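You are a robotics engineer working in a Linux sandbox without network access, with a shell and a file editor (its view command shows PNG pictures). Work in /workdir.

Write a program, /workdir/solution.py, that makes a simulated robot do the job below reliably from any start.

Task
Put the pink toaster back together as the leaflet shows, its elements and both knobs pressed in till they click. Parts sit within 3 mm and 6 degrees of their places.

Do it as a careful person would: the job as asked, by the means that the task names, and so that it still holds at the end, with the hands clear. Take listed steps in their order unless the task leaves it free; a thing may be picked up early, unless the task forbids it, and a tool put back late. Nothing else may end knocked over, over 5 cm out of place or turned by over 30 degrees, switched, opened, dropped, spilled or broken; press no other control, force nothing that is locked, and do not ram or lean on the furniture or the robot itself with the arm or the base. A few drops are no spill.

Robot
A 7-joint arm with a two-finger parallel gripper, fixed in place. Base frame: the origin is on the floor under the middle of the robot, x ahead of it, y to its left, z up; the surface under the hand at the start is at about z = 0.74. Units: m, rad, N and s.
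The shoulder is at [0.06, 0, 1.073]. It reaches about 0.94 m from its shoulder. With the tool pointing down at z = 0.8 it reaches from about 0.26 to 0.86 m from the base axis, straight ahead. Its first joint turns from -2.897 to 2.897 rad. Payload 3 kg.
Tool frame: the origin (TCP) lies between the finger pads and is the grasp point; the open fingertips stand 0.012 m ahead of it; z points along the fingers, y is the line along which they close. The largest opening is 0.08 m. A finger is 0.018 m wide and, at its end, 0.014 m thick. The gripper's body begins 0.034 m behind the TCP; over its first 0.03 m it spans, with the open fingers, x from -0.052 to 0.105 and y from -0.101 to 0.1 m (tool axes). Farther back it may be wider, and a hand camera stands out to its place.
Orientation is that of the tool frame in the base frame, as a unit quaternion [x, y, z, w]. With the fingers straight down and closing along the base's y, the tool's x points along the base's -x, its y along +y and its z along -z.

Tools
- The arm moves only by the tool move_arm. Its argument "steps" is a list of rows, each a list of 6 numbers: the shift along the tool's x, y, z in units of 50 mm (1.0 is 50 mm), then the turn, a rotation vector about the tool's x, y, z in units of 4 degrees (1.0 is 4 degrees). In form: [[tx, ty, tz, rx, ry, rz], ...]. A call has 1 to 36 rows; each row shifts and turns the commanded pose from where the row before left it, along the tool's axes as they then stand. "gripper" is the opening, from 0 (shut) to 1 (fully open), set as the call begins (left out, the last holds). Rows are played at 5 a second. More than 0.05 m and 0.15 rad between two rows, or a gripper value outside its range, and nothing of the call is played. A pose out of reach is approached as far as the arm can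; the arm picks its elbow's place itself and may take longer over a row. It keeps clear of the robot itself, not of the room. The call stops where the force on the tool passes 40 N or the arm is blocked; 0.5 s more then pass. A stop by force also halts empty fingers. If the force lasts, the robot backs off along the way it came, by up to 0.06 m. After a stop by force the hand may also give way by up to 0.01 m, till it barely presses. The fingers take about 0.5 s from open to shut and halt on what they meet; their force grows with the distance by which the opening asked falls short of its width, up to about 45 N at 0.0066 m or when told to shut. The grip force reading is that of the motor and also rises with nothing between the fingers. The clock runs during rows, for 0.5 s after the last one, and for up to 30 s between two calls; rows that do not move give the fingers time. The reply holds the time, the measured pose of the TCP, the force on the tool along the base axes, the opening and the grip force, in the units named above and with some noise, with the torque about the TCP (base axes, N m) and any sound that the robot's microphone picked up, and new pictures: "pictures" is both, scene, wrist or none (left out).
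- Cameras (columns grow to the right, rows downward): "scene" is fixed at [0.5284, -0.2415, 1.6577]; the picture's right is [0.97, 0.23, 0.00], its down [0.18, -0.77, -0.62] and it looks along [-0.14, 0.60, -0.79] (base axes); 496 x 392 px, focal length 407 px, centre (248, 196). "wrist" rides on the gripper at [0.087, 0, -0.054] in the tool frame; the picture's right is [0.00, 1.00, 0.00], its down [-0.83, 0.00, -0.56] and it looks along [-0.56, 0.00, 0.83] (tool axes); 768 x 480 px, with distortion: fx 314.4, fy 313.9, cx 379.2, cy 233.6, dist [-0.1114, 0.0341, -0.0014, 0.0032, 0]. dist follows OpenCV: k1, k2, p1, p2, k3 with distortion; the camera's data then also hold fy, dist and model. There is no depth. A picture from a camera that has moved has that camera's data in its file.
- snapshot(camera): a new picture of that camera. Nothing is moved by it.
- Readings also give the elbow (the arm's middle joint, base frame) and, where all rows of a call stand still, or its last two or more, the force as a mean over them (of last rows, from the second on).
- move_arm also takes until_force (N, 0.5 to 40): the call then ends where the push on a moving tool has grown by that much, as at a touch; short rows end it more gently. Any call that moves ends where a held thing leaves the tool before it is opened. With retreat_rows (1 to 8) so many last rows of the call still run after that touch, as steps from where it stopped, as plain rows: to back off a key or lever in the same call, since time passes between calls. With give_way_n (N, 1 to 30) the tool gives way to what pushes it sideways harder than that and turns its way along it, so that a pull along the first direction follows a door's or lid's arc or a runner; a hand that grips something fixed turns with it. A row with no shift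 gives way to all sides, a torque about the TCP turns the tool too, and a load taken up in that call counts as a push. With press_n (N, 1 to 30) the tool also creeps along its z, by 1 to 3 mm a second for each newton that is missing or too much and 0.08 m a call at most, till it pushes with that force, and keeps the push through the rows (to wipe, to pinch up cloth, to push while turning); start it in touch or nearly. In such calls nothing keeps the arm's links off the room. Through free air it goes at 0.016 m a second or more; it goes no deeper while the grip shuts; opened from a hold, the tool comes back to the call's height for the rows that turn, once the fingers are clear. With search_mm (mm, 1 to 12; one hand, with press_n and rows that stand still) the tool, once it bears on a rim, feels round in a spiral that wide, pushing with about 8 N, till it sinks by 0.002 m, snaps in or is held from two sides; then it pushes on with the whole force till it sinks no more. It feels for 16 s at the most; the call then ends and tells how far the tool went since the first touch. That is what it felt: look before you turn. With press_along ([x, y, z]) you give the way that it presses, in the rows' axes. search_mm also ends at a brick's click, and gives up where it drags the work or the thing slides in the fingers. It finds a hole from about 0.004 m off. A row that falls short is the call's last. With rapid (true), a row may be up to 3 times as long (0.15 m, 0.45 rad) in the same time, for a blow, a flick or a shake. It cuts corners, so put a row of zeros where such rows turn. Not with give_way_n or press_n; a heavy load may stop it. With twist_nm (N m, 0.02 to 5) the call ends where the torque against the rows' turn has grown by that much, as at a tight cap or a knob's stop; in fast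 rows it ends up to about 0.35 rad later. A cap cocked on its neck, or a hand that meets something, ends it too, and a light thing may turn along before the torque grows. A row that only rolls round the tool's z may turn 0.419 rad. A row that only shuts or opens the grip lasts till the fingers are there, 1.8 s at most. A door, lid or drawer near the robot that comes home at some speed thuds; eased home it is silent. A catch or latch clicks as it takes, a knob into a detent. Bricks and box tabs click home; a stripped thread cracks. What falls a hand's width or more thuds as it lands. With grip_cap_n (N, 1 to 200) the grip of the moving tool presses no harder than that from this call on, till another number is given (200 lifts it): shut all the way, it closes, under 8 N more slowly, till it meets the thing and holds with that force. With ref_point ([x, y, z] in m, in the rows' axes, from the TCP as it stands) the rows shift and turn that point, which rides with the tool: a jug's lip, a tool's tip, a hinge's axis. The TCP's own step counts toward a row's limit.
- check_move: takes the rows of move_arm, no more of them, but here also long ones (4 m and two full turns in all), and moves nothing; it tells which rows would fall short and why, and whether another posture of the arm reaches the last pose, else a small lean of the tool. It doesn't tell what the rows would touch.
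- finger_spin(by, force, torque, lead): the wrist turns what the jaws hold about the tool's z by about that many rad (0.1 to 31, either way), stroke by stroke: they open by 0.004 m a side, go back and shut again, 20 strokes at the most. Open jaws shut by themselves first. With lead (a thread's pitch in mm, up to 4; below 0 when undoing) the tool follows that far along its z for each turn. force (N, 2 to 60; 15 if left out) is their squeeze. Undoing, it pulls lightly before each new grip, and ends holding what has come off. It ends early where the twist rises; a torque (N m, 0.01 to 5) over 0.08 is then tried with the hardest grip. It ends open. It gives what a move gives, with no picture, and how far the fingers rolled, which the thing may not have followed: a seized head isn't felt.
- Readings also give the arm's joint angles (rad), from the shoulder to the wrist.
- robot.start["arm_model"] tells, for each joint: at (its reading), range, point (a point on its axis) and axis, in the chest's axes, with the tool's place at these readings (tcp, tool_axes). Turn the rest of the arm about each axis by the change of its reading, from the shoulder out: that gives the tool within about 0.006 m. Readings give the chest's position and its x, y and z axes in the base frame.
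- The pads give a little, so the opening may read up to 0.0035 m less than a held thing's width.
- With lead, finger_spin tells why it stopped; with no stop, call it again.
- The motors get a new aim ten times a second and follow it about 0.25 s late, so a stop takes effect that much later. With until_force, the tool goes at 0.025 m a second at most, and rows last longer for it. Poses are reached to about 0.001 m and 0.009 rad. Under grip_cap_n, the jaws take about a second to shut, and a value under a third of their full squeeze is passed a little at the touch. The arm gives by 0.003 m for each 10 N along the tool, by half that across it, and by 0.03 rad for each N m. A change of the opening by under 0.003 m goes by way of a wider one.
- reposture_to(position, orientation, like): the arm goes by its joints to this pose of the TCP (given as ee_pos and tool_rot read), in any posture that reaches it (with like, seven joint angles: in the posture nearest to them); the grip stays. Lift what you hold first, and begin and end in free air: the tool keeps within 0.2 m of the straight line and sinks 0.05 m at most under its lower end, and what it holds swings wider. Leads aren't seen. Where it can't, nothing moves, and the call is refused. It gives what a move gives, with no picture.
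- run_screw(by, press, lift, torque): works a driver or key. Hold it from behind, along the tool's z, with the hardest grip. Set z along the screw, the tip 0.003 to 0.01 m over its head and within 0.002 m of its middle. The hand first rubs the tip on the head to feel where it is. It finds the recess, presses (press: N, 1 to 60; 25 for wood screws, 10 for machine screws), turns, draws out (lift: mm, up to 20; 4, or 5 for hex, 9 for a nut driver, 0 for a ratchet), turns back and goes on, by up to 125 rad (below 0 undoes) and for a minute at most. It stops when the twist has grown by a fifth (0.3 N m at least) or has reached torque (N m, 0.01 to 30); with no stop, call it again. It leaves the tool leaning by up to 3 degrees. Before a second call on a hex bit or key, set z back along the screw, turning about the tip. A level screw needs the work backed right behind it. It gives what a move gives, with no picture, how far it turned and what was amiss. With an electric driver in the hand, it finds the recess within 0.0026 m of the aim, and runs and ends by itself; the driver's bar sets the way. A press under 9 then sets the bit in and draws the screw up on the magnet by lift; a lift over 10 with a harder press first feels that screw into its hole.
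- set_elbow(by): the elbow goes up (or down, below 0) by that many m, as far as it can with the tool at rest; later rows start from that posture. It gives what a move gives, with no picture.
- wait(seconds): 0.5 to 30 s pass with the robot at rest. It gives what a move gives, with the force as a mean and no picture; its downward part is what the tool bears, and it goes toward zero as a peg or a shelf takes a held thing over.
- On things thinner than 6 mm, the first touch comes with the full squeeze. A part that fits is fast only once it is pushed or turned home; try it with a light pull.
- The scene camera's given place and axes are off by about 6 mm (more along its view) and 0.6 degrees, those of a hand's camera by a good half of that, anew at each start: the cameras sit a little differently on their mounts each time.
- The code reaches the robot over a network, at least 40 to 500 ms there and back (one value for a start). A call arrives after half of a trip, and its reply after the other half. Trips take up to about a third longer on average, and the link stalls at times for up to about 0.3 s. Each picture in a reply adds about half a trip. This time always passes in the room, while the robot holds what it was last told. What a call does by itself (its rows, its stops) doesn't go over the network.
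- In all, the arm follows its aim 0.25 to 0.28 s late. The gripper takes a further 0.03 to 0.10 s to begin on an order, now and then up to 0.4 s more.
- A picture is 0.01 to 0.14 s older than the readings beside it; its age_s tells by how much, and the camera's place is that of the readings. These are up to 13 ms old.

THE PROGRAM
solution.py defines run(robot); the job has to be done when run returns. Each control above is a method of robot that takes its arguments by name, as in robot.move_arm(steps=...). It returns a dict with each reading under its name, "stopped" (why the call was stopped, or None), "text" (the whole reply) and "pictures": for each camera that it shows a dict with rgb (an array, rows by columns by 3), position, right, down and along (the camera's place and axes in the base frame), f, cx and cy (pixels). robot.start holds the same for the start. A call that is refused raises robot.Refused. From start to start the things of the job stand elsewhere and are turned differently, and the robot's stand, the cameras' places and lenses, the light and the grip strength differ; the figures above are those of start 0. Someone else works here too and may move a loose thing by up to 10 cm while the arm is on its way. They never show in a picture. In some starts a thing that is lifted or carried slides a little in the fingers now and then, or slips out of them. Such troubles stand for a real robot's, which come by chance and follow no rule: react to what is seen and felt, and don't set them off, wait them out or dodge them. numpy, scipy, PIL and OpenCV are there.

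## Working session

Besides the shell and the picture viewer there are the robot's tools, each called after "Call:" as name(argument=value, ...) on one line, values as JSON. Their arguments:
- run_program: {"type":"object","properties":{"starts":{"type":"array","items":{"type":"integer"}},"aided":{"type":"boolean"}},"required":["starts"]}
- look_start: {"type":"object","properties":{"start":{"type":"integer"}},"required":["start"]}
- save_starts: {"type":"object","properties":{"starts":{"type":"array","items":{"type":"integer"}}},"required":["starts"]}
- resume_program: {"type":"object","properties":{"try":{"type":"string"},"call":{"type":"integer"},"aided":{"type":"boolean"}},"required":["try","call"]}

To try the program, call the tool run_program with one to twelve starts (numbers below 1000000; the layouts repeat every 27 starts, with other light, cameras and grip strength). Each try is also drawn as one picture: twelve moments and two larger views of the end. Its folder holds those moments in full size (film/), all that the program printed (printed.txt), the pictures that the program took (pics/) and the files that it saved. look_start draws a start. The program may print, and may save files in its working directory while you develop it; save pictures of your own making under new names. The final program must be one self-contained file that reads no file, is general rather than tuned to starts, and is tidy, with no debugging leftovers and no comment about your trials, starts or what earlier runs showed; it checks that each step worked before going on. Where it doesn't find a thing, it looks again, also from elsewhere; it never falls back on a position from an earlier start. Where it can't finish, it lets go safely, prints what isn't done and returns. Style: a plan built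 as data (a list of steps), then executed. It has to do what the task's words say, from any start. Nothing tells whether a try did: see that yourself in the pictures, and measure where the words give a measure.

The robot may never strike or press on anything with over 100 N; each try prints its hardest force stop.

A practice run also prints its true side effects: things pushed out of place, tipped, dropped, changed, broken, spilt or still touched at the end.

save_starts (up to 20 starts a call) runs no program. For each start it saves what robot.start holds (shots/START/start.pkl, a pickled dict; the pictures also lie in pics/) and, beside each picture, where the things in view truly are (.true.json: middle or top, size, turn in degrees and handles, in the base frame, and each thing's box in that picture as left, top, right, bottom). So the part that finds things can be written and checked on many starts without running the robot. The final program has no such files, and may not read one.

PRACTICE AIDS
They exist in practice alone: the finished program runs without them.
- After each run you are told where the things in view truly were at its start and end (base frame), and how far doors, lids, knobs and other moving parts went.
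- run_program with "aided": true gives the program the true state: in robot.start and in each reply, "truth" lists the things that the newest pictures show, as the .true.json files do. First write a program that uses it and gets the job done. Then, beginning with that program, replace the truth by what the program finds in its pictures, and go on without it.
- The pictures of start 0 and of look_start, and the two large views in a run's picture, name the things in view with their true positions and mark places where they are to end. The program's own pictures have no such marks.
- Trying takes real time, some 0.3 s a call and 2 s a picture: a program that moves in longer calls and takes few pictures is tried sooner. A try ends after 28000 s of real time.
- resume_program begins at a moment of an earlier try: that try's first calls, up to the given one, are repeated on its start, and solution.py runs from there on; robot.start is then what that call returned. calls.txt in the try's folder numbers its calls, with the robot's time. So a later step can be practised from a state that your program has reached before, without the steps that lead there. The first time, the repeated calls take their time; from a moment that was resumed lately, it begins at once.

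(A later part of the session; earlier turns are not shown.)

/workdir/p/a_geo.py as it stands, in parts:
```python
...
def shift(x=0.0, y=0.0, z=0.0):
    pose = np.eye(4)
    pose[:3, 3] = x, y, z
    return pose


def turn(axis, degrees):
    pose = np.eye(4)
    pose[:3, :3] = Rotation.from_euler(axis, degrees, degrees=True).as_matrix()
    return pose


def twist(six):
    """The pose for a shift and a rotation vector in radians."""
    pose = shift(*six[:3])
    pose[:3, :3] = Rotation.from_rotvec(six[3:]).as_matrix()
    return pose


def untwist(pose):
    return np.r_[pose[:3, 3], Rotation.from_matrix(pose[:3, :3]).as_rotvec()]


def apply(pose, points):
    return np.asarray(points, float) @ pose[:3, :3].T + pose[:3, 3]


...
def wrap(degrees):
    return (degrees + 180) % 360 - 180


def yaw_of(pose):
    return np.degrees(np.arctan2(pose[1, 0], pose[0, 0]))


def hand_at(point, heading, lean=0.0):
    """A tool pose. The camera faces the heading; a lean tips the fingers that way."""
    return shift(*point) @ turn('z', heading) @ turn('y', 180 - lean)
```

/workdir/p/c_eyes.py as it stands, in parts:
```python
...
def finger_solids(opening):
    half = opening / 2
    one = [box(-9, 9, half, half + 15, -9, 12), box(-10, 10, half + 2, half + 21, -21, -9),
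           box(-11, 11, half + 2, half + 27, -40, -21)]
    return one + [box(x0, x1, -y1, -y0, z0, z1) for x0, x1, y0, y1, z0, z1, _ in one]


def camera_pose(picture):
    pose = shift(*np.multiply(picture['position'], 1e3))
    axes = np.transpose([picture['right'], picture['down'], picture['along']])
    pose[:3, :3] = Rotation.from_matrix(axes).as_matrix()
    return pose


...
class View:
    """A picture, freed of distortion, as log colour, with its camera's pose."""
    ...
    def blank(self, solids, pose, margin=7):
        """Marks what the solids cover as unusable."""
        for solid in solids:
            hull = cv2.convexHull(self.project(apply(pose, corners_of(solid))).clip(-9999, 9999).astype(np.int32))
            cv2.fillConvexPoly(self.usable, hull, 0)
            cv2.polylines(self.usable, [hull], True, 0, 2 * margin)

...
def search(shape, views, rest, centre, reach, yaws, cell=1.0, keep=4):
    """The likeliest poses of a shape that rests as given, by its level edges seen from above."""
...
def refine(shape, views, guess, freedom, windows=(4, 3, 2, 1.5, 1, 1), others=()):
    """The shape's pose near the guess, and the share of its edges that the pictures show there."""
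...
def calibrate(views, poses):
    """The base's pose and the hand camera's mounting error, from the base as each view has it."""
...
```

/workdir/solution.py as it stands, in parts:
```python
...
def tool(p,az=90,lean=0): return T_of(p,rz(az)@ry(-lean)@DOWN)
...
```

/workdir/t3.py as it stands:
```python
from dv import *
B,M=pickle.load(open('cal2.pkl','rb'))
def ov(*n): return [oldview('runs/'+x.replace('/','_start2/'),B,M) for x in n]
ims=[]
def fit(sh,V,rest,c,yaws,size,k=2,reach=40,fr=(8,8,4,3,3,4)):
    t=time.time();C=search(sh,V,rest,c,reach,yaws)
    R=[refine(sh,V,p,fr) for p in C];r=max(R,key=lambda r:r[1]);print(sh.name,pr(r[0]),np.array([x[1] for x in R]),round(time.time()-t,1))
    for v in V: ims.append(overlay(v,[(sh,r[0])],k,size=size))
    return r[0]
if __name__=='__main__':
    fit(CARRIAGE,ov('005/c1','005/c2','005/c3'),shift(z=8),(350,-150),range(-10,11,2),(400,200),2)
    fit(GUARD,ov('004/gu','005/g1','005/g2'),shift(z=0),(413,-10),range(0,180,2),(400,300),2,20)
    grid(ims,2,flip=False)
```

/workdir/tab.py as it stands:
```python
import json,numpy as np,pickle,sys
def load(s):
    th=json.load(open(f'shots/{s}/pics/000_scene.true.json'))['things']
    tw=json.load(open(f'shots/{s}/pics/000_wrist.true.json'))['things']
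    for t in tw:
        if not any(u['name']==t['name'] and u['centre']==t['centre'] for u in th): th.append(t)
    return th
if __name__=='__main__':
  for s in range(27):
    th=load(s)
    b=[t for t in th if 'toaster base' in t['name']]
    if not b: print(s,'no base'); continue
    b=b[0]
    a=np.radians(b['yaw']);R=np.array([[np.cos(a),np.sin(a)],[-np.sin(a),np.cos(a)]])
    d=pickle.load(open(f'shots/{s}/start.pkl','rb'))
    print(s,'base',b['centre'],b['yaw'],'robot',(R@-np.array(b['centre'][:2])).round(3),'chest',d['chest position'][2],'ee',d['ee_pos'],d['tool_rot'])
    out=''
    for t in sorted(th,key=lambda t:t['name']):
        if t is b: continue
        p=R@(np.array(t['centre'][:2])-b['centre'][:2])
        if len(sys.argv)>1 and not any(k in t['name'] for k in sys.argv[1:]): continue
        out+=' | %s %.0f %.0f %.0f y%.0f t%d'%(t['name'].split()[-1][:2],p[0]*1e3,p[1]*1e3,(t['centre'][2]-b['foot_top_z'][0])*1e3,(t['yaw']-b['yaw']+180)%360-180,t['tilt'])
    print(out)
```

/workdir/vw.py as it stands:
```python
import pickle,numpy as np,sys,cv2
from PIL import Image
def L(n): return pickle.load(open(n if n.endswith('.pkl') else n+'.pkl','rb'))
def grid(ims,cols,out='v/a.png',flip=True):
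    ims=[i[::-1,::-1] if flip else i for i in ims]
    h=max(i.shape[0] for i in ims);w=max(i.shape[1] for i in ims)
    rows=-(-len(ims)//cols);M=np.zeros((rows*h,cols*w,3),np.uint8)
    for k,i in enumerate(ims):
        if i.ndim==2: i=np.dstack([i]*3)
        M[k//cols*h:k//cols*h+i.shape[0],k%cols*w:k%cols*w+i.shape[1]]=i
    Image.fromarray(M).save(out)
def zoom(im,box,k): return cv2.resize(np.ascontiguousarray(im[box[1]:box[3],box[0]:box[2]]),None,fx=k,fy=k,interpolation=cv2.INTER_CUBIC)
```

View /workdir/v/a.png

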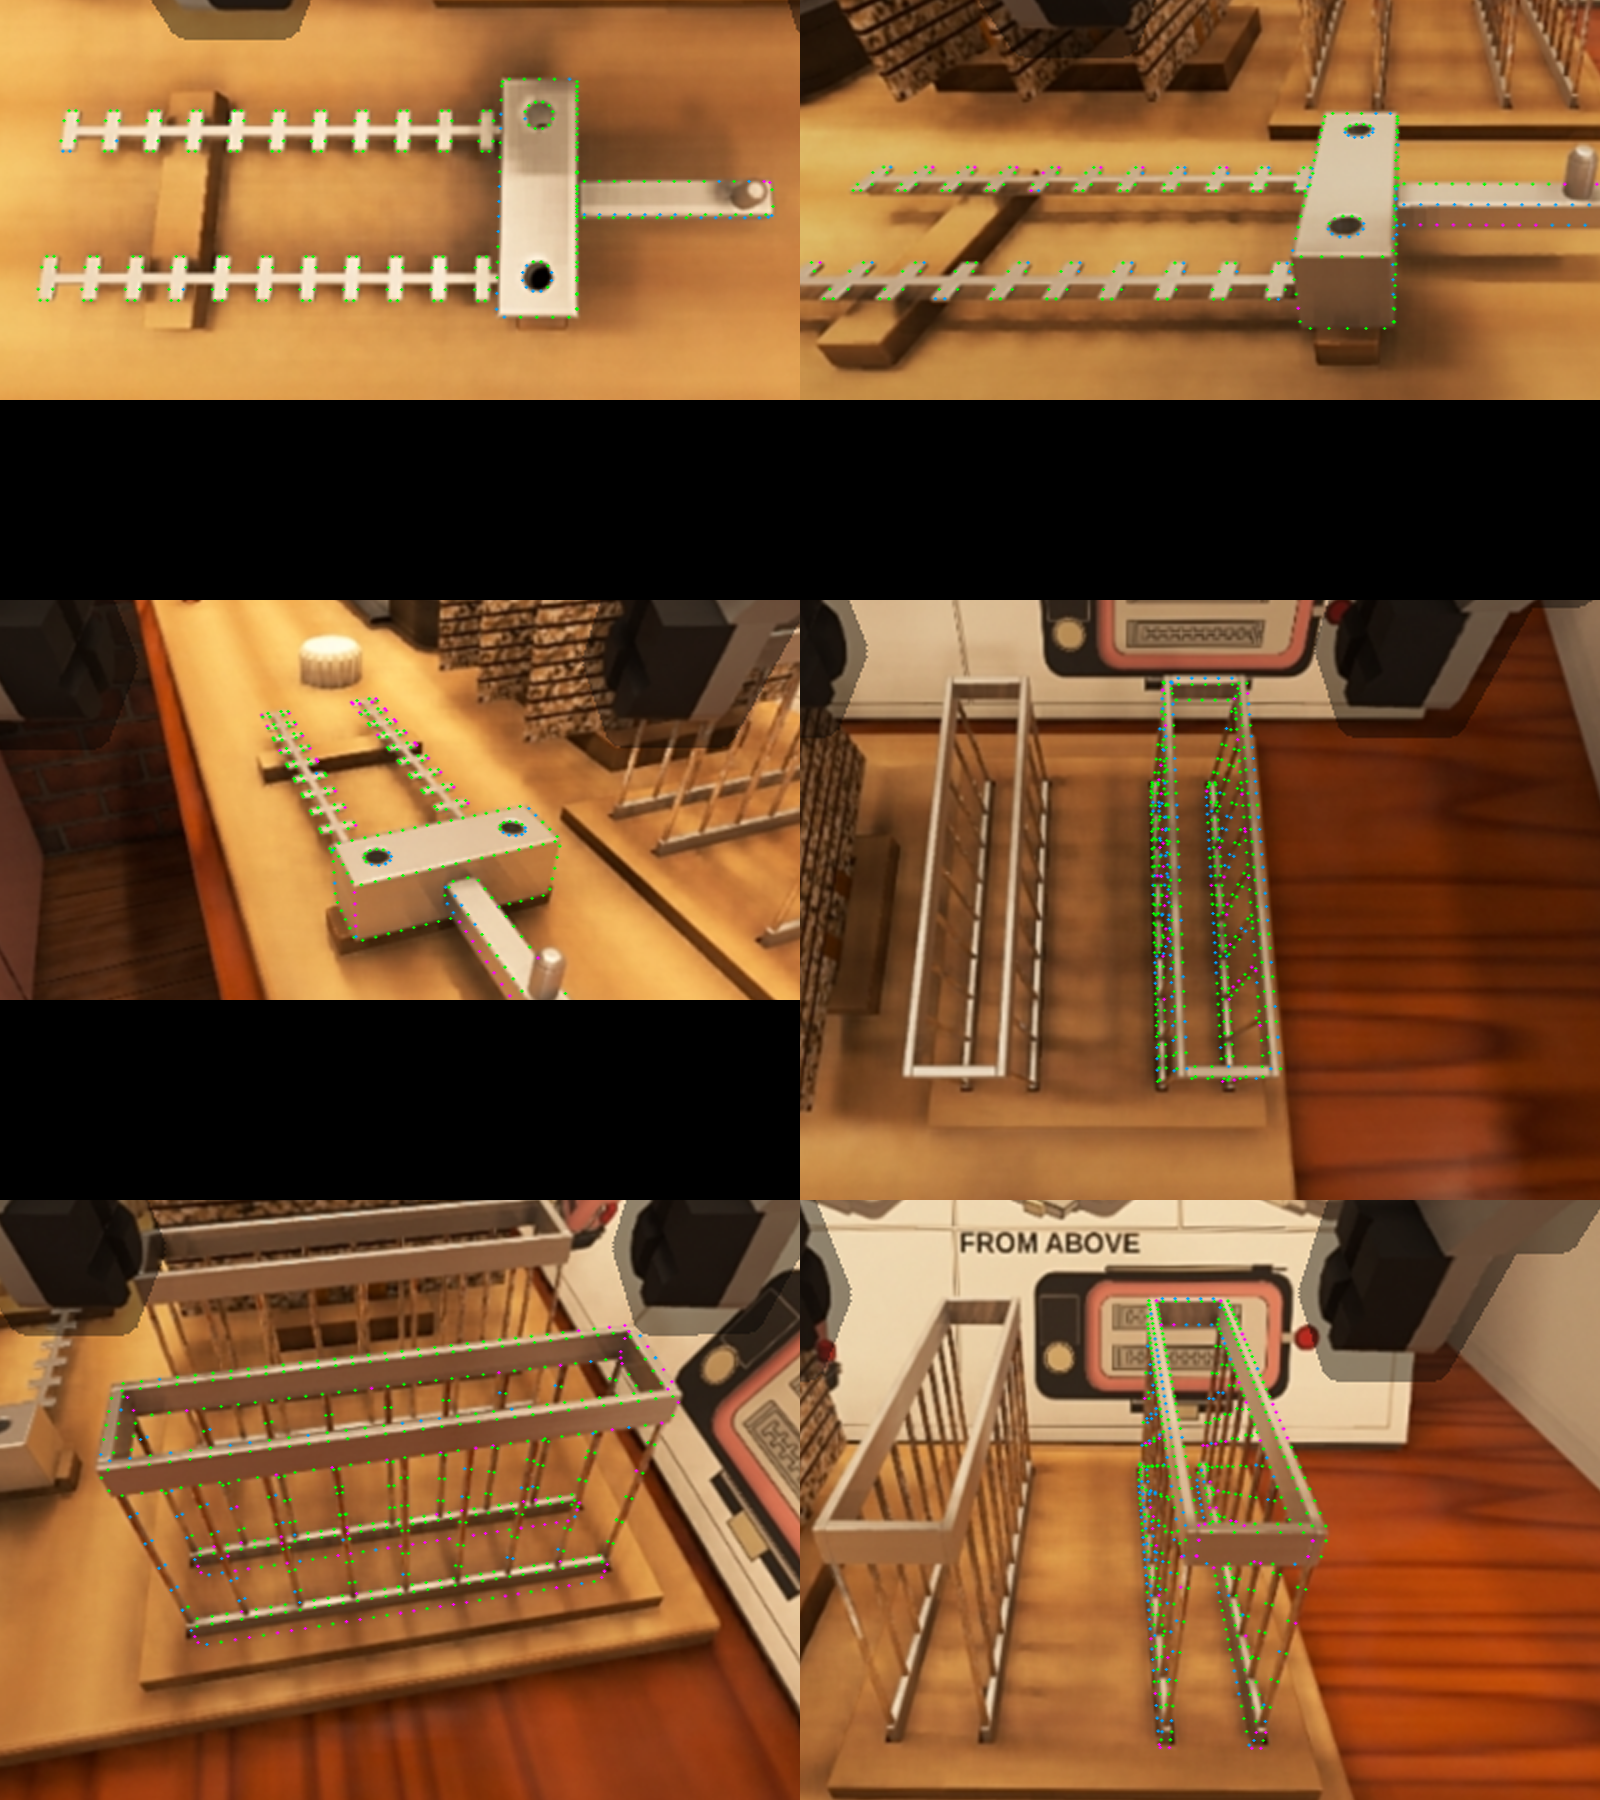

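```bash
cd /workdir && cat > t4.py <<'E'
from t3 import *
fit(ELEMENT,ov('004/el','005/e1'),turn('x',0),(276,-10),range(80,101,2),(400,280),2,15,fr=(5,5,2,6,2,4))
fit(SHELL,ov('004/shell','005/s1'),shift(z=0),(-312,0),range(0,360,2),(400,280),2,20)
fit(TRAY,ov('005/t1','005/t2'),shift(z=0),(-290,-132),range(0,360,2),(400,280),2,30)
grid(ims,2,flip=False);ims.clear()
fr=(5,5,.5,.5,.5,.1)
fit(KNOB,ov('005/k1','004/small','009/kn_a'),shift(z=0),(-125,-190),[0],(130,100),4,40,fr)
fit(SPRING,ov('005/k1','004/small','004/base'),shift(z=0),(-30,-180),[0],(130,100),4,40,fr)
fit(DIAL,ov('005/c1','005/c3','004/base2'),shift(z=0),(150,-130),[0],(130,100),4,40,fr)
grid(ims,3,'v/b.png',flip=False)
E
python3 t4.py
```

```text
element [273.6 -14.7  -0.5] rv[89.9 -0.1  0.4] [0.41 0.39 0.37 0.35] 0.1
shell [-311.7    6.     0.4] rv[ 0.1 -0.1  0.1] [0.71 0.62 0.57 0.56] 0.9
tray [-287.4 -133.4   -0.6] rv[90.1 -0.4  0.8] [0.49 0.43 0.43 0.28] 1.2
knob [-124.2 -198.5    0.7] rv[ 0.  -0.1 -0.1] [0.56 0.23 0.11 0.14] 0.2
spring [ -29.3 -182.2    0.2] rv[-0.  0. -0.] [0.61 0.57 0.09 0.12] 0.1
dial [ 151.9 -128.     0.5] rv[ 0.   0.  -0.1] [0.41 0.42 0.37 0.4 ] 0.1
```

View /workdir/v/a.png

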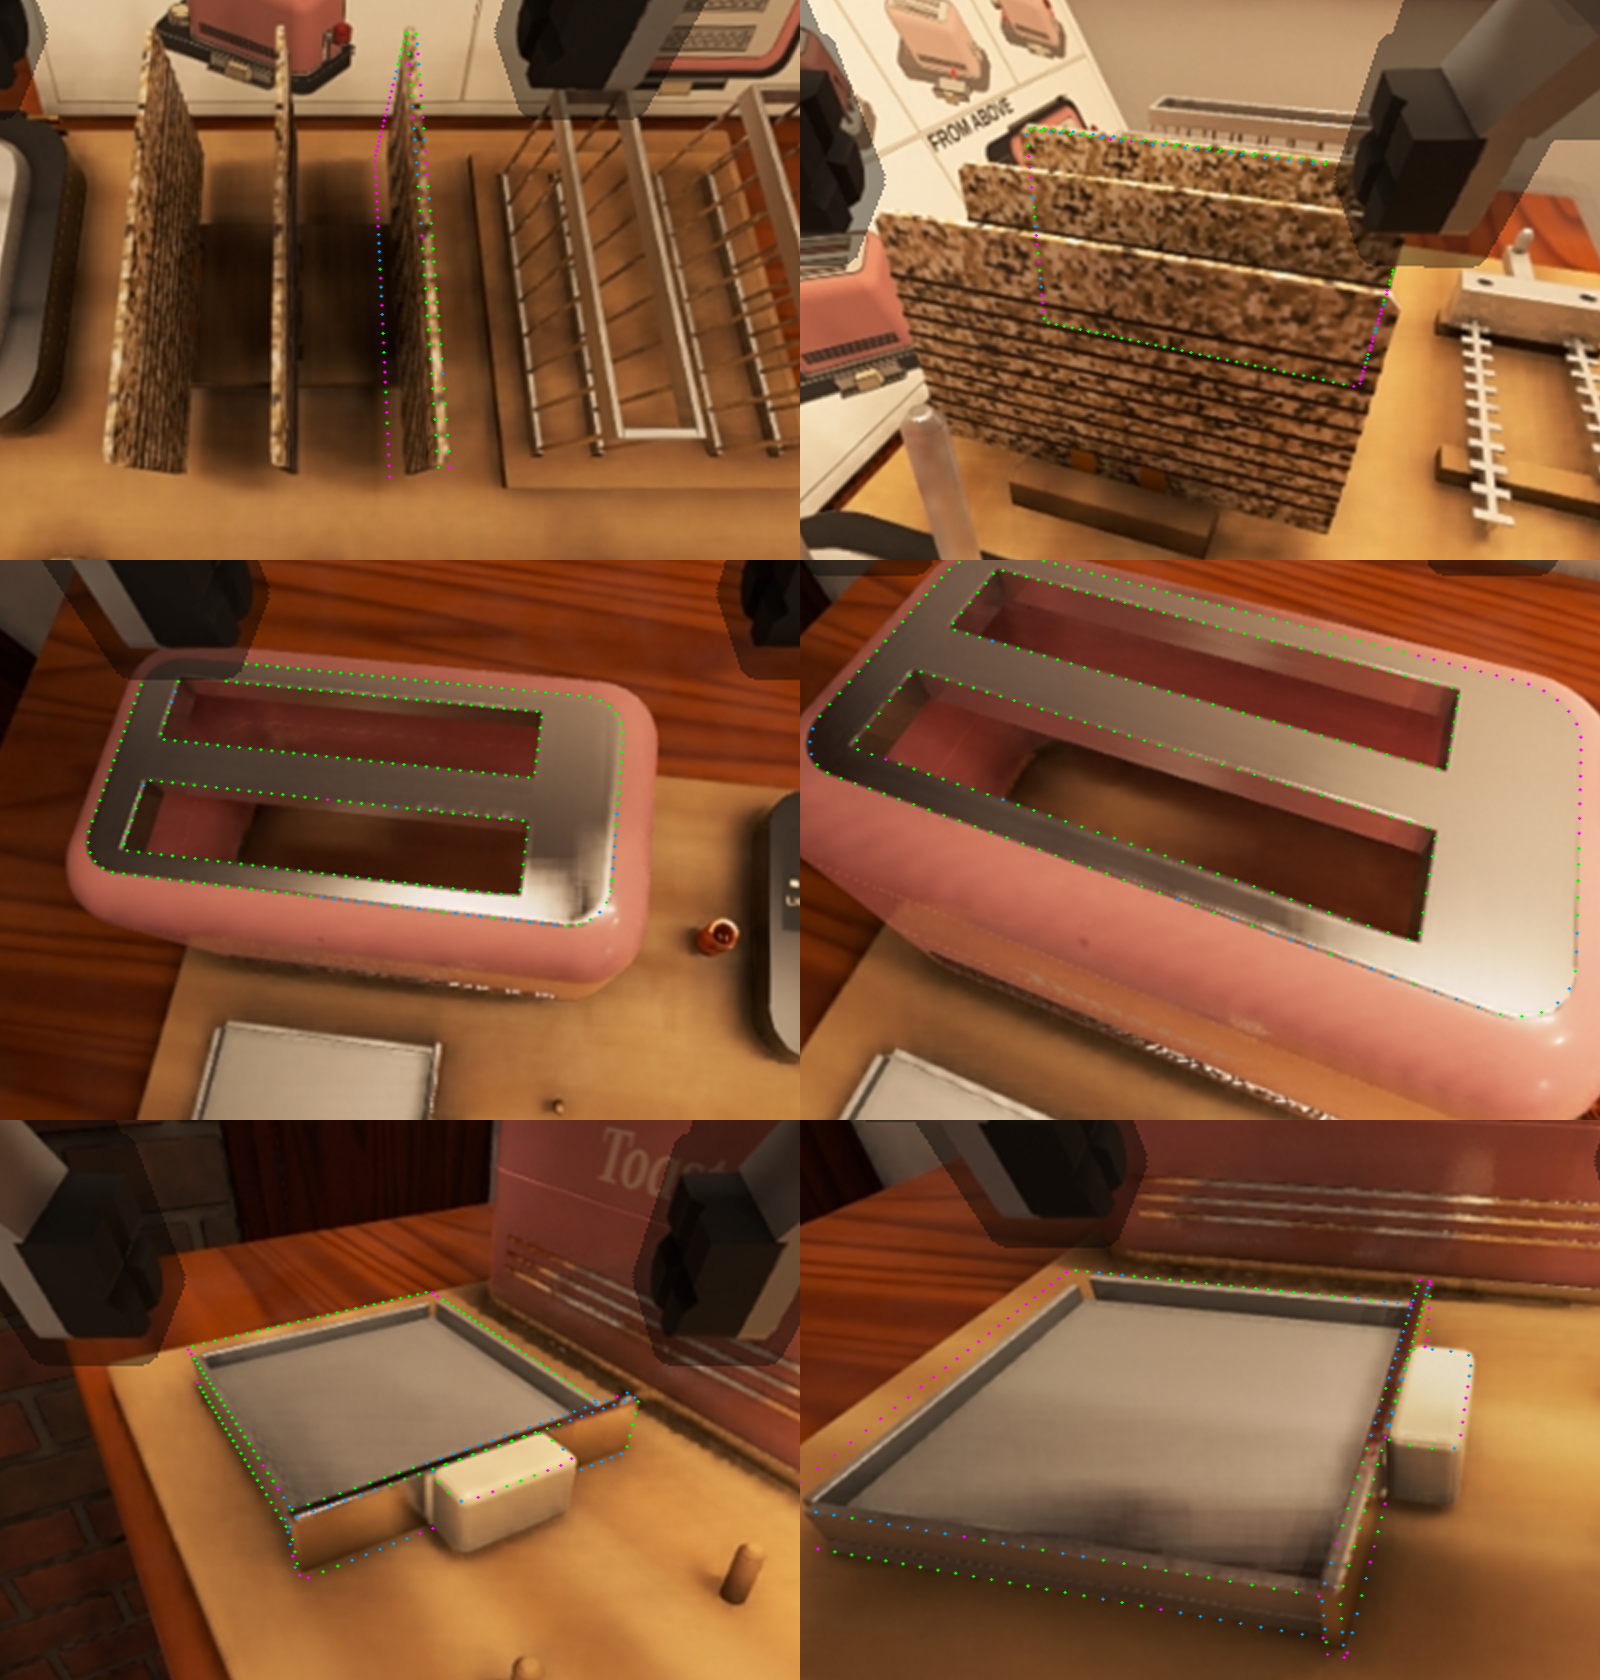

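View /workdir/v/b.png

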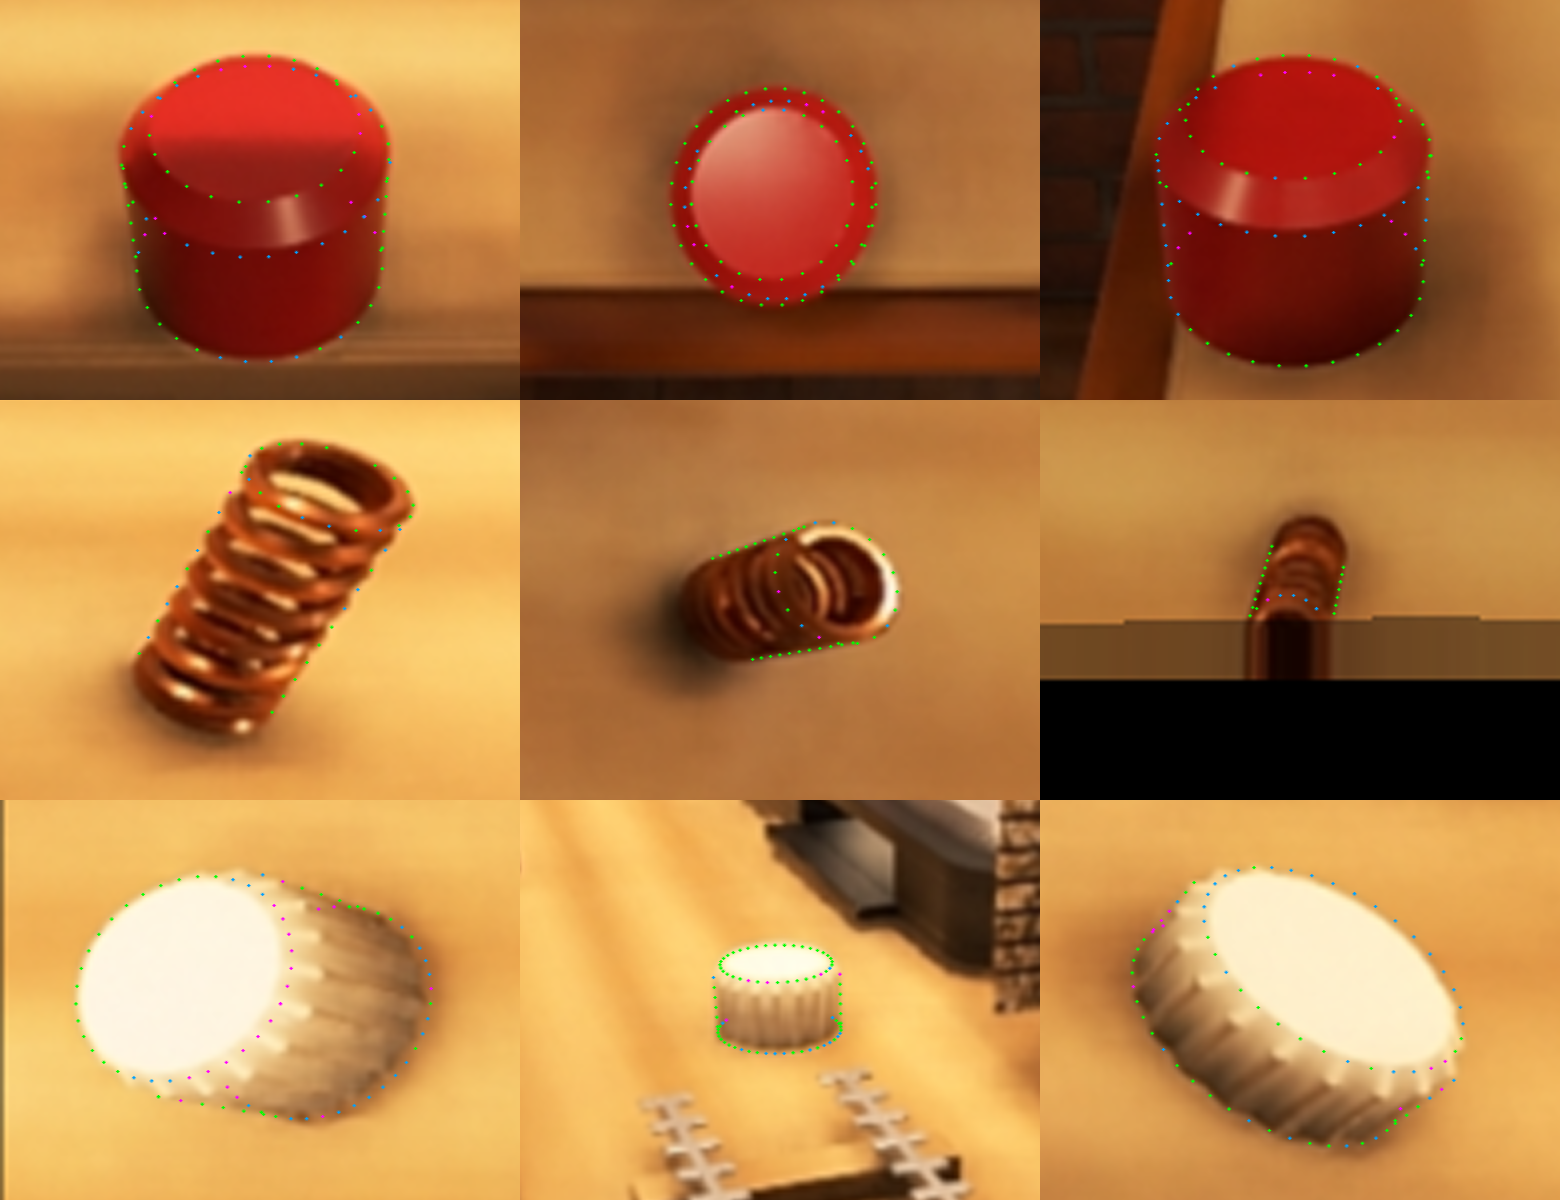

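```bash
cd /workdir && df -h . | tail -1; cat > p/d_arm.py <<'E'


# ------------------------------------------------------------------ moving

class Setback(Exception):
    """A step did not work out; the message tells how."""


def rows_between(poses, step, turn_step):
    """Rows of move_arm that lead through the poses in straight lines."""
    rows = []
    for start, end in zip(poses, poses[1:]):
        way = untwist(inv(start) @ end)
        count = int(max(1, np.ceil(norm(way[:3]) / step), np.ceil(np.degrees(norm(way[3:])) / turn_step)))
        for i in range(count):
            along = Rotation.from_rotvec(-way[3:] * i / count).apply(way[:3])
            rows.append([float(v) for v in np.r_[along / 50, np.degrees(way[3:]) / 4] / count])
    return rows


class Arm:
    """The robot's controls, in the working frame. The aim is the commanded pose."""

    def __init__(self, robot):
        self.robot, self.reply = robot, robot.start
        self.frame, self.mount = np.eye(4), np.eye(4)
        self.aim = self.pose
        self.lens = inv(self.pose) @ camera_pose(robot.start['pictures']['wrist'])
        self.heard = ''

    @property
    def pose(self):
        pose = shift(*np.multiply(self.reply['ee_pos'], 1e3))
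        pose[:3, :3] = Rotation.from_quat(self.reply['tool_rot']).as_matrix()
        return inv(self.frame) @ pose

    @property
    def opening(self):
        return self.reply['gripper_width'] * 1e3

    @property
    def force(self):
        return np.array(self.reply.get('mean force', self.reply['contact_force'])) @ self.frame[:3, :3]

    def work_in(self, frame):
        self.aim = inv(frame) @ self.frame @ self.aim
        self.frame = frame

    def move(self, *poses, step=40, turn_step=7.5, rest=0, opening=None, **options):
        """Goes through the poses and tells why it stopped short, if it did."""
        rows = rows_between([self.aim, *poses], step, turn_step) + [[0] * 6] * rest
        if opening is not None:
            options['gripper'] = float(np.clip(opening / 80, 0, 1))
        for first in range(0, len(rows), 36):
            self.reply = self.robot.move_arm(steps=rows[first:first + 36], **options)
            self.heard += self.reply.get('heard', '')
            if self.reply['stopped'] or 'press_n' in options:
                self.aim = self.pose
                return self.reply['stopped']
        self.aim = poses[-1] if poses else self.aim
        if norm(self.force) < 2:
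            self.aim = self.aim @ twist(.3 * untwist(inv(self.aim) @ self.pose))
        return None

    def grip(self, opening, **options):
        self.move(rest=3, opening=opening, **options)

    def reaches(self, *poses):
        rows = rows_between([self.aim, *poses], 1000, 90)
        return not self.robot.check_move(steps=rows)['would fall short']

    def look(self):
        picture = self.robot.snapshot(camera='wrist')['pictures']['wrist']
        view = View(picture, inv(self.frame) @ camera_pose(picture) @ self.mount)
        view.blank(finger_solids(self.opening), self.pose)
        return view

    def bearing(self, pose):
        """The direction from the shoulder to the tool."""
        return np.degrees(np.arctan2(*(pose[:3, 3] - apply(inv(self.frame), SHOULDER))[1::-1]))

    def heading(self, pose):
        """Where the camera faces, counted so that the wrist's stop lies at both ends of the scale."""
        middle = self.bearing(pose) + WRIST_MIDDLE
        return middle + wrap(np.degrees(np.arctan2(-pose[0, 1], pose[1, 1])) - middle)

    def sweep(self, start, end):
        """Poses from start to end that turn the wrist the way it can go."""
        headings = self.heading(start), self.heading(end)
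        first, last = (turn('z', -h) @ shift(*-pose[:3, 3]) @ pose for h, pose in zip(headings, (start, end)))
        tilt = untwist(inv(first) @ last)
        count = 1 + int(abs(headings[1] - headings[0]) // 60)
        return [shift(*(start[:3, 3] + share * (end[:3, 3] - start[:3, 3])))
                @ turn('z', headings[0] + share * (headings[1] - headings[0])) @ first @ twist(share * tilt)
                for share in np.arange(1, count + 1) / count]

    def facing(self, target, distance, heading, elevation):
        """The tool pose from which the camera looks down at the target."""
        pose = hand_at((0, 0, 0), heading, 56 - elevation)
        camera = pose @ self.lens
        return shift(*(target - camera[:3, 3] - distance * camera[:3, 2])) @ pose
E
python3 - <<'E'
import re
s=open('/workdir/p/d_arm.py').read()
s=s.replace('class Setback(Exception):','SHOULDER = (60, 0, 1073)\nWRIST_MIDDLE = 45\n\n\nclass Setback(Exception):')
open('/workdir/p/d_arm.py','w').write(s)
E
mkdir -p d; cat > d/spy.py <<'E'


# ---- dev only
import pickle as _pk
def log(*a):
    open('log.txt','a').write(' '.join(' '.join(str(x) for x in a).replace('array','').split())+'\n')
def pr(P):
    return '%s %s'%(P[:3,3].round(1),Rotation.from_matrix(P[:3,:3]).as_euler('ZYX',degrees=True).round(1))
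np.set_printoptions(suppress=True,linewidth=300,precision=2)
class Spy:
    def __init__(s,robot): s.r=robot;s.start=robot.start;s.Refused=robot.Refused;s.n=0;s.arm=None;s.truth=robot.start.get('truth');s.tag='';s.k=0
    def __getattr__(s,name):
        def call(**kw):
            s.n+=1;r=getattr(s.r,name)(**kw)
            if name=='snapshot':
                s.truth=r.get('truth');p=dict(r['pictures'][kw['camera']]);a=s.arm;s.k+=1
                p['png']=cv2.imencode('.png',p.pop('rgb'))[1]
                p.update(truth=s.truth,frame=a.frame,mount=a.mount,hand=a.frame@a.pose,opening=a.opening,tag=s.tag,call=s.n)
                _pk.dump(p,open('v%03d.pkl'%s.k,'wb'));log(s.n,'PIC',s.k,s.tag)
            return r
        return call
_move=Arm.move
def _m(self,*poses,**kw):
    goal=poses[-1] if poses else self.aim
    out=_move(self,*poses,**kw);P=self.pose;L=self.reply
    import sys;who=sys._getframe(1).f_code.co_name
    extra={k:v for k,v in L.items() if k in('heard','the tool went since the first touch')}
    lean=np.degrees(np.arctan2(-P[2,0],-P[2,2]))
    log(self.robot.n,'t%.0f'%L['time_s'],who,P[:3,3].round(1),'h%.0f l%.0f'%(self.heading(P),lean),'e',(P[:3,3]-goal[:3,3]).round(1),np.degrees(untwist(P@inv(goal))[3:]).round(1),'F',self.force.round(1),'w%.1f'%self.opening,
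        (out or '')[:110].replace("the force on the tool changed by as much as was asked",'TOUCH').split(';')[0],extra or '')
    return out
Arm.move=_m
_init=Arm.__init__
def _i(self,robot): _init(self,robot);robot.arm=self
Arm.__init__=_i
def truth_in(arm,name):
    th=arm.robot.truth or [];th=th['things'] if isinstance(th,dict) else th;y0=yaw_of(arm.frame)
    return [(apply(inv(arm.frame),np.array(t['centre'])*1e3).round(1),round(wrap(t['yaw']-y0)),t['tilt']) for t in th if name in t['name']]
E
cat > d/x1.py <<'E'
def go(a,T,z=170,**kw):
    A=a.aim;lift=lambda P:shift(z=max(0,z-P[2,3]))@P
    return a.move(lift(A),*a.sweep(lift(A),lift(T)),T,rest=2,**kw)
def setup(robot):
    a=Arm(Spy(robot));p=robot.start['pictures']['scene']
    for k in range(2):
        v=View(p,camera_pose(p))
        c=search(BASE,[v],shift(z=752),(300,0),700,np.arange(0,360,3),cell=3.5,keep=3)
        B,q=max((refine(BASE,[v],P,(20,20,3,1,1,5),(4,3,3)) for P in c),key=lambda r:r[1]);log('scene',pr(B),q)
        if q>.42: break
        go(a,hand_at((330,0,1100),0),1100);p=robot.snapshot(camera='scene')['pictures']['scene']
    B=shift(*B[:2,3],752)@turn('z',yaw_of(B));a.work_in(B);V=[];P=[];guess=np.eye(4)
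    a.robot.tag='cal'
    for d,h,e in ((250,90,78),(220,45,52),(215,90,50),(220,135,52),(235,180,72)):
        go(a,a.facing(apply(guess,(15,0,38)),d,h,e),200 if not V else 150,opening=80);v=a.look()
        c=search(BASE,[v],np.eye(4),guess[:2,3],45 if not V else 20,np.arange(-4,4.1,1),keep=2)
        r=max((refine(BASE,[v],p,(10,10,10,1,1,2)) for p in c),key=lambda r:r[1]);V.append(v);P.append(r[0]);log(pr(r[0]),r[1]);guess=shift(*r[0][:2,3])
    B,M,q=calibrate(V,P);log('CAL',pr(B),pr(M),q);a.mount=M;a.work_in(a.frame@shift(*B[:3,3])@turn('z',yaw_of(B)));log('frame',pr(a.frame),truth_in(a,'base'),truth_in(a,'tray'))
    return a
E
cat > d/x2.py <<'E'
def run(robot):
    a=setup(robot);a.robot.tag='room'
    for t,d,h,e in (((500,-20,0),300,60,60),((560,-60,100),330,20,35),((400,150,120),350,90,30),((0,200,100),400,100,30),((560,0,50),300,100,55)):
        go(a,a.facing(np.array(t,float),d,h,e),220);a.look()
    for h,lean in ((180,0),(180,20),(180,30),(180,38),(180,50),(180,65),(0,-30),(0,-42),(0,-50),(0,-62)):
        x=-90 if h==180 else -60
        T=hand_at((x,-130,100),h+10*(h==0),lean);log('probe',h,lean,a.reaches(T));go(a,T,150,opening=0)
        a.move(shift(z=-100)@T,step=3,until_force=6);a.move(rest=3);a.look();a.move(T)
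    go(a,hand_at((0,-130,200),90))
E
cat > build.sh <<'E'
#!/bin/sh
cd /workdir; cat p/*.py "$@" > solution.py
E
chmod +x build.sh; ./build.sh d/spy.py d/x1.py d/x2.py
```

```text
/dev/vda        252G  1.6G   80G   2% /
```

Call:
run_program(starts=[20], aided=true)

```text
start 20: the program crashed; ended at 50 s after 21 calls; force stops 0; side effects: none; picture: runs/010_start20/film.png
truly, at the start (base frame, m): copper spring middle [0.226, 0.585, 0.767], turned -164.0 degrees; copper spring middle [0.265, 0.608, 0.755], turned 172.0 degrees; bread carriage middle [0.429, 0.101, 0.773], turned -45.0 degrees; wire guard middle [0.548, 0.18, 0.79], turned 45.0 degrees; wire guard middle [0.653, 0.033, 0.753], turned 178.0 degrees; pink toaster shell middle [0.098, 0.656, 0.817], turned -45.0 degrees; crumb tray middle [-0.015, 0.574, 0.762], turned 45.0 degrees; heating element middle [0.44, 0.288, 0.801], turned 45.0 degrees; heating element middle [0.47, 0.258, 0.801], turned 45.0 degrees; heating element middle [0.501, 0.227, 0.801], turned 45.0 degrees; red lever knob middle [0.329, 0.23, 0.762], turned -66.0 degrees; cream dial middle [0.106, 0.462, 0.761], turned -71.0 degrees; toaster base middle [0.309, 0.426, 0.81], turned -45.0 degrees; toaster parts board middle [0.274, 0.38, 0.754], turned -45.0 degrees
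truly, at the end (base frame, m): copper spring middle [0.226, 0.585, 0.767], turned -164.0 degrees; copper spring middle [0.265, 0.608, 0.755], turned 172.0 degrees; bread carriage middle [0.429, 0.101, 0.773], turned -45.0 degrees; wire guard middle [0.548, 0.18, 0.79], turned 45.0 degrees; wire guard middle [0.653, 0.033, 0.753], turned 178.0 degrees; pink toaster shell middle [0.098, 0.656, 0.817], turned -45.0 degrees; crumb tray middle [-0.015, 0.574, 0.762], turned 45.0 degrees; heating element middle [0.44, 0.288, 0.801], turned 45.0 degrees; heating element middle [0.47, 0.258, 0.801], turned 45.0 degrees; heating element middle [0.501, 0.227, 0.801], turned 45.0 degrees; red lever knob middle [0.329, 0.23, 0.762], turned -66.0 degrees; cream dial middle [0.106, 0.462, 0.761], turned -71.0 degrees; cooling rack middle [0.919, -0.212, 0.923], turned 135.0 degrees; toaster leaflet middle [0.672, 0.339, 0.873], turned -45.0 degrees
truly, parts that move: pink mailer front wall turns from 90 (shut) to 0 (open) degrees: -0.1 at the start, -0.1 to -0.1 on the way, -0.1 at the end
Traceback (most recent call last):
  File "solution.py", line 577, in run
    T=hand_at((x,-130,100),h+10*(h==0),lean);log('probe',h,lean,a.reaches(T));go(a,T,150,opening=0)
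                                                                ~~~~~~~~~^^^
  File "solution.py", line 482, in reaches
    return not self.robot.check_move(steps=rows)['would fall short']
               ~~~~~~~~~~~~~~~~~~~~~~~~~~~~~~~~~^^^^^^^^^^^^^^^^^^^^
KeyError: 'would fall short'
```

```bash
cd /workdir; cat runs/010_start20/log.txt; ls runs/010_start20 runs/010_start20/pics; tail -3 runs/010_start20/calls.txt | cut -c1-600; grep -rh "fall short" runs/*/printed.txt runs/*/log.txt | head -5 | cut -c1-900; python3 -c "
from dv import *
grid([cv2.imdecode(L('runs/010_start20/v%03d'%k)['png'],1) for k in (6,7,8,9,10)],2)"
```

```text
scene [305.7 434.9 752.5] [-45. 0.5 -0.1] 0.6010014042006492
1 t7 go [ 16.8 8.7 200.4] h90 l-22 e [1.8 1.9 0.1] [-0.2 0.1 -0.1] F [0.6 0.5 0.1] w80.1
2 PIC 1 cal
[ 8.7 3.7 -1.2] [ 0.1 -0.1 0.1] 0.8298483891999205
3 t12 go [ -9.5 -29.7 162.7] h45 l4 e [-0.5 -0.5 -0.6] [ 0. -0. 0.] F [-0.2 0.2 0.1] w80.1
4 PIC 2 cal
[ 8.4 3.8 -0.8] [-0. -0.3 0. ] 0.8281755662103047
5 t16 go [ 22.9 -43.6 157.6] h90 l6 e [-0.6 0.1 -0.2] [ 0.2 -0.1 -0.2] F [-0.2 -0.2 0.2] w80.1
6 PIC 3 cal
[ 8.1 3.8 -0.8] [-0. -0.3 0.2] 0.8475613984844573
7 t20 go [ 55.6 -29. 163. ] h135 l4 e [-0.4 -0.1 -0.3] [-0.2 -0.1 0.2] F [ 0.3 -0.3 -0.2] w80.1
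8 PIC 4 cal
[ 8. 4. -1.1] [ 0. -0. 0.2] 0.8396190790537711
9 t24 go [ 28.4 4.5 186.3] h180 l-16 e [-0. 0.4 0.4] [-0. 0.2 0. ] F [ 0.2 0.3 -0.1] w80.1
10 PIC 5 cal
[ 8.4 3.9 -1. ] [ 0.1 -0.2 0. ] 0.8342870283247839
CAL [ 8.3 3.7 -0.2] [ 0.5 -0.2 0.1] [-1.5 1.1 -0.8] [-0.4 0.4 0.2] 0.8510025805298582
frame [314.2 431.7 751.8] [-44.5 0. 0. ] [(([ 0.3, -7.7, 58.2]), -1, 0)] [(([-334.6, -129.1, 10.2]), 89, 0)]
11 t31 go [466.3 -79. 200.3] h60 l-4 e [0.7 0.7 0.7] [-0.2 -0. 0. ] F [ 0.4 0.1 -0.1] w80.1
12 PIC 6 room
13 t35 go [ 398.5 -119.2 270.2] h20 l21 e [-0.4 -0.5 1.3] [ 0. -0.2 0.3] F [ 0.1 -0.1 0. ] w80.1
14 PIC 7 room
15 t39 go [400.2 -52.7 281.9] h90 l26 e [ 0.1 0.2 -1.3] [ 0.1 -0.2 0.1] F [0.3 0.1 0.1] w80.1
16 PIC 8 room
17 t44 go [ 43.3 -42.9 288.3] h100 l26 e [ 0.5 -0.3 0.3] [ 0. 0.2 -0. ] F [-0.6 0.3 -0.1] w80.1
18 PIC 9 room
19 t49 go [576.1 -86.1 241. ] h100 l1 e [ 1.1 -1.4 -1.8] [ 0. -0. -0.1] F [0.6 0.2 0.2] w80.1
20 PIC 10 room
runs/010_start20:
calls.txt
film
film.png
log.txt
pics
printed.txt
solution.py
v001.pkl
v002.pkl
v003.pkl
v004.pkl
v005.pkl
v006.pkl
v007.pkl
v008.pkl
v009.pkl
v010.pkl

runs/010_start20/pics:
000_scene.json
000_scene.png
000_wrist.json
000_wrist.png
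003_wrist.json
003_wrist.png
005_wrist.json
005_wrist.png
008_wrist.json
008_wrist.png
010_wrist.json
010_wrist.png
013_wrist.json
013_wrist.png
016_wrist.json
016_wrist.png
018_wrist.json
018_wrist.png
021_wrist.json
021_wrist.png
023_wrist.json
023_wrist.png
026_wrist.json
026_wrist.png
19 49.0 s move_arm
20 49.4 s snapshot
21 50.0 s check_move
{'stopped': None, 'text': 'would fall short: row 2 (row 2: the arm is stretched; short by 0.692 m and 0.0 rad; no clear posture reaches the last pose from here)', 'would fall short': 'row 2 (row 2: the arm is stretched; short by 0.692 m and 0.0 rad; no clear posture reaches the last pose from here)', 'truth': [{'name': 'copper spring', 'centre': [0.614, 0.391, 0.767], 'size': [0.015, 0.015, 0.03], 'yaw': 87.0, 'tilt': 0, 'foot_top_z': [0.752, 0.782]}, {'name': 'copper spring', 'centre': [0.445, 0.263, 0.767], 'size': [0.015, 0.015, 0.03], 'yaw': 38.0, 'tilt': 0, 'foot_top_z': [0.752, 0.782]}, {'name': 'bread carriage', 'centre': [0.475, -0.082, 0.773], 'size': [0.2, 0.062, 0.026], 'yaw': -90.0, 'tilt': 0, 'foot_top_z': [0.76, 0.786]}, {'name': 'wire guard', 'centre': [0.615, -0.11, 0.79], 'size': [0.124, 0.027, 0.076], 'yaw': 0.0, 'tilt': 0, 'foot_top_z': [0.752, 0.828]}, {'name': 'wire 
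    return not self.robot.check_move(steps=rows)['would fall short']
KeyError: 'would fall short'
```

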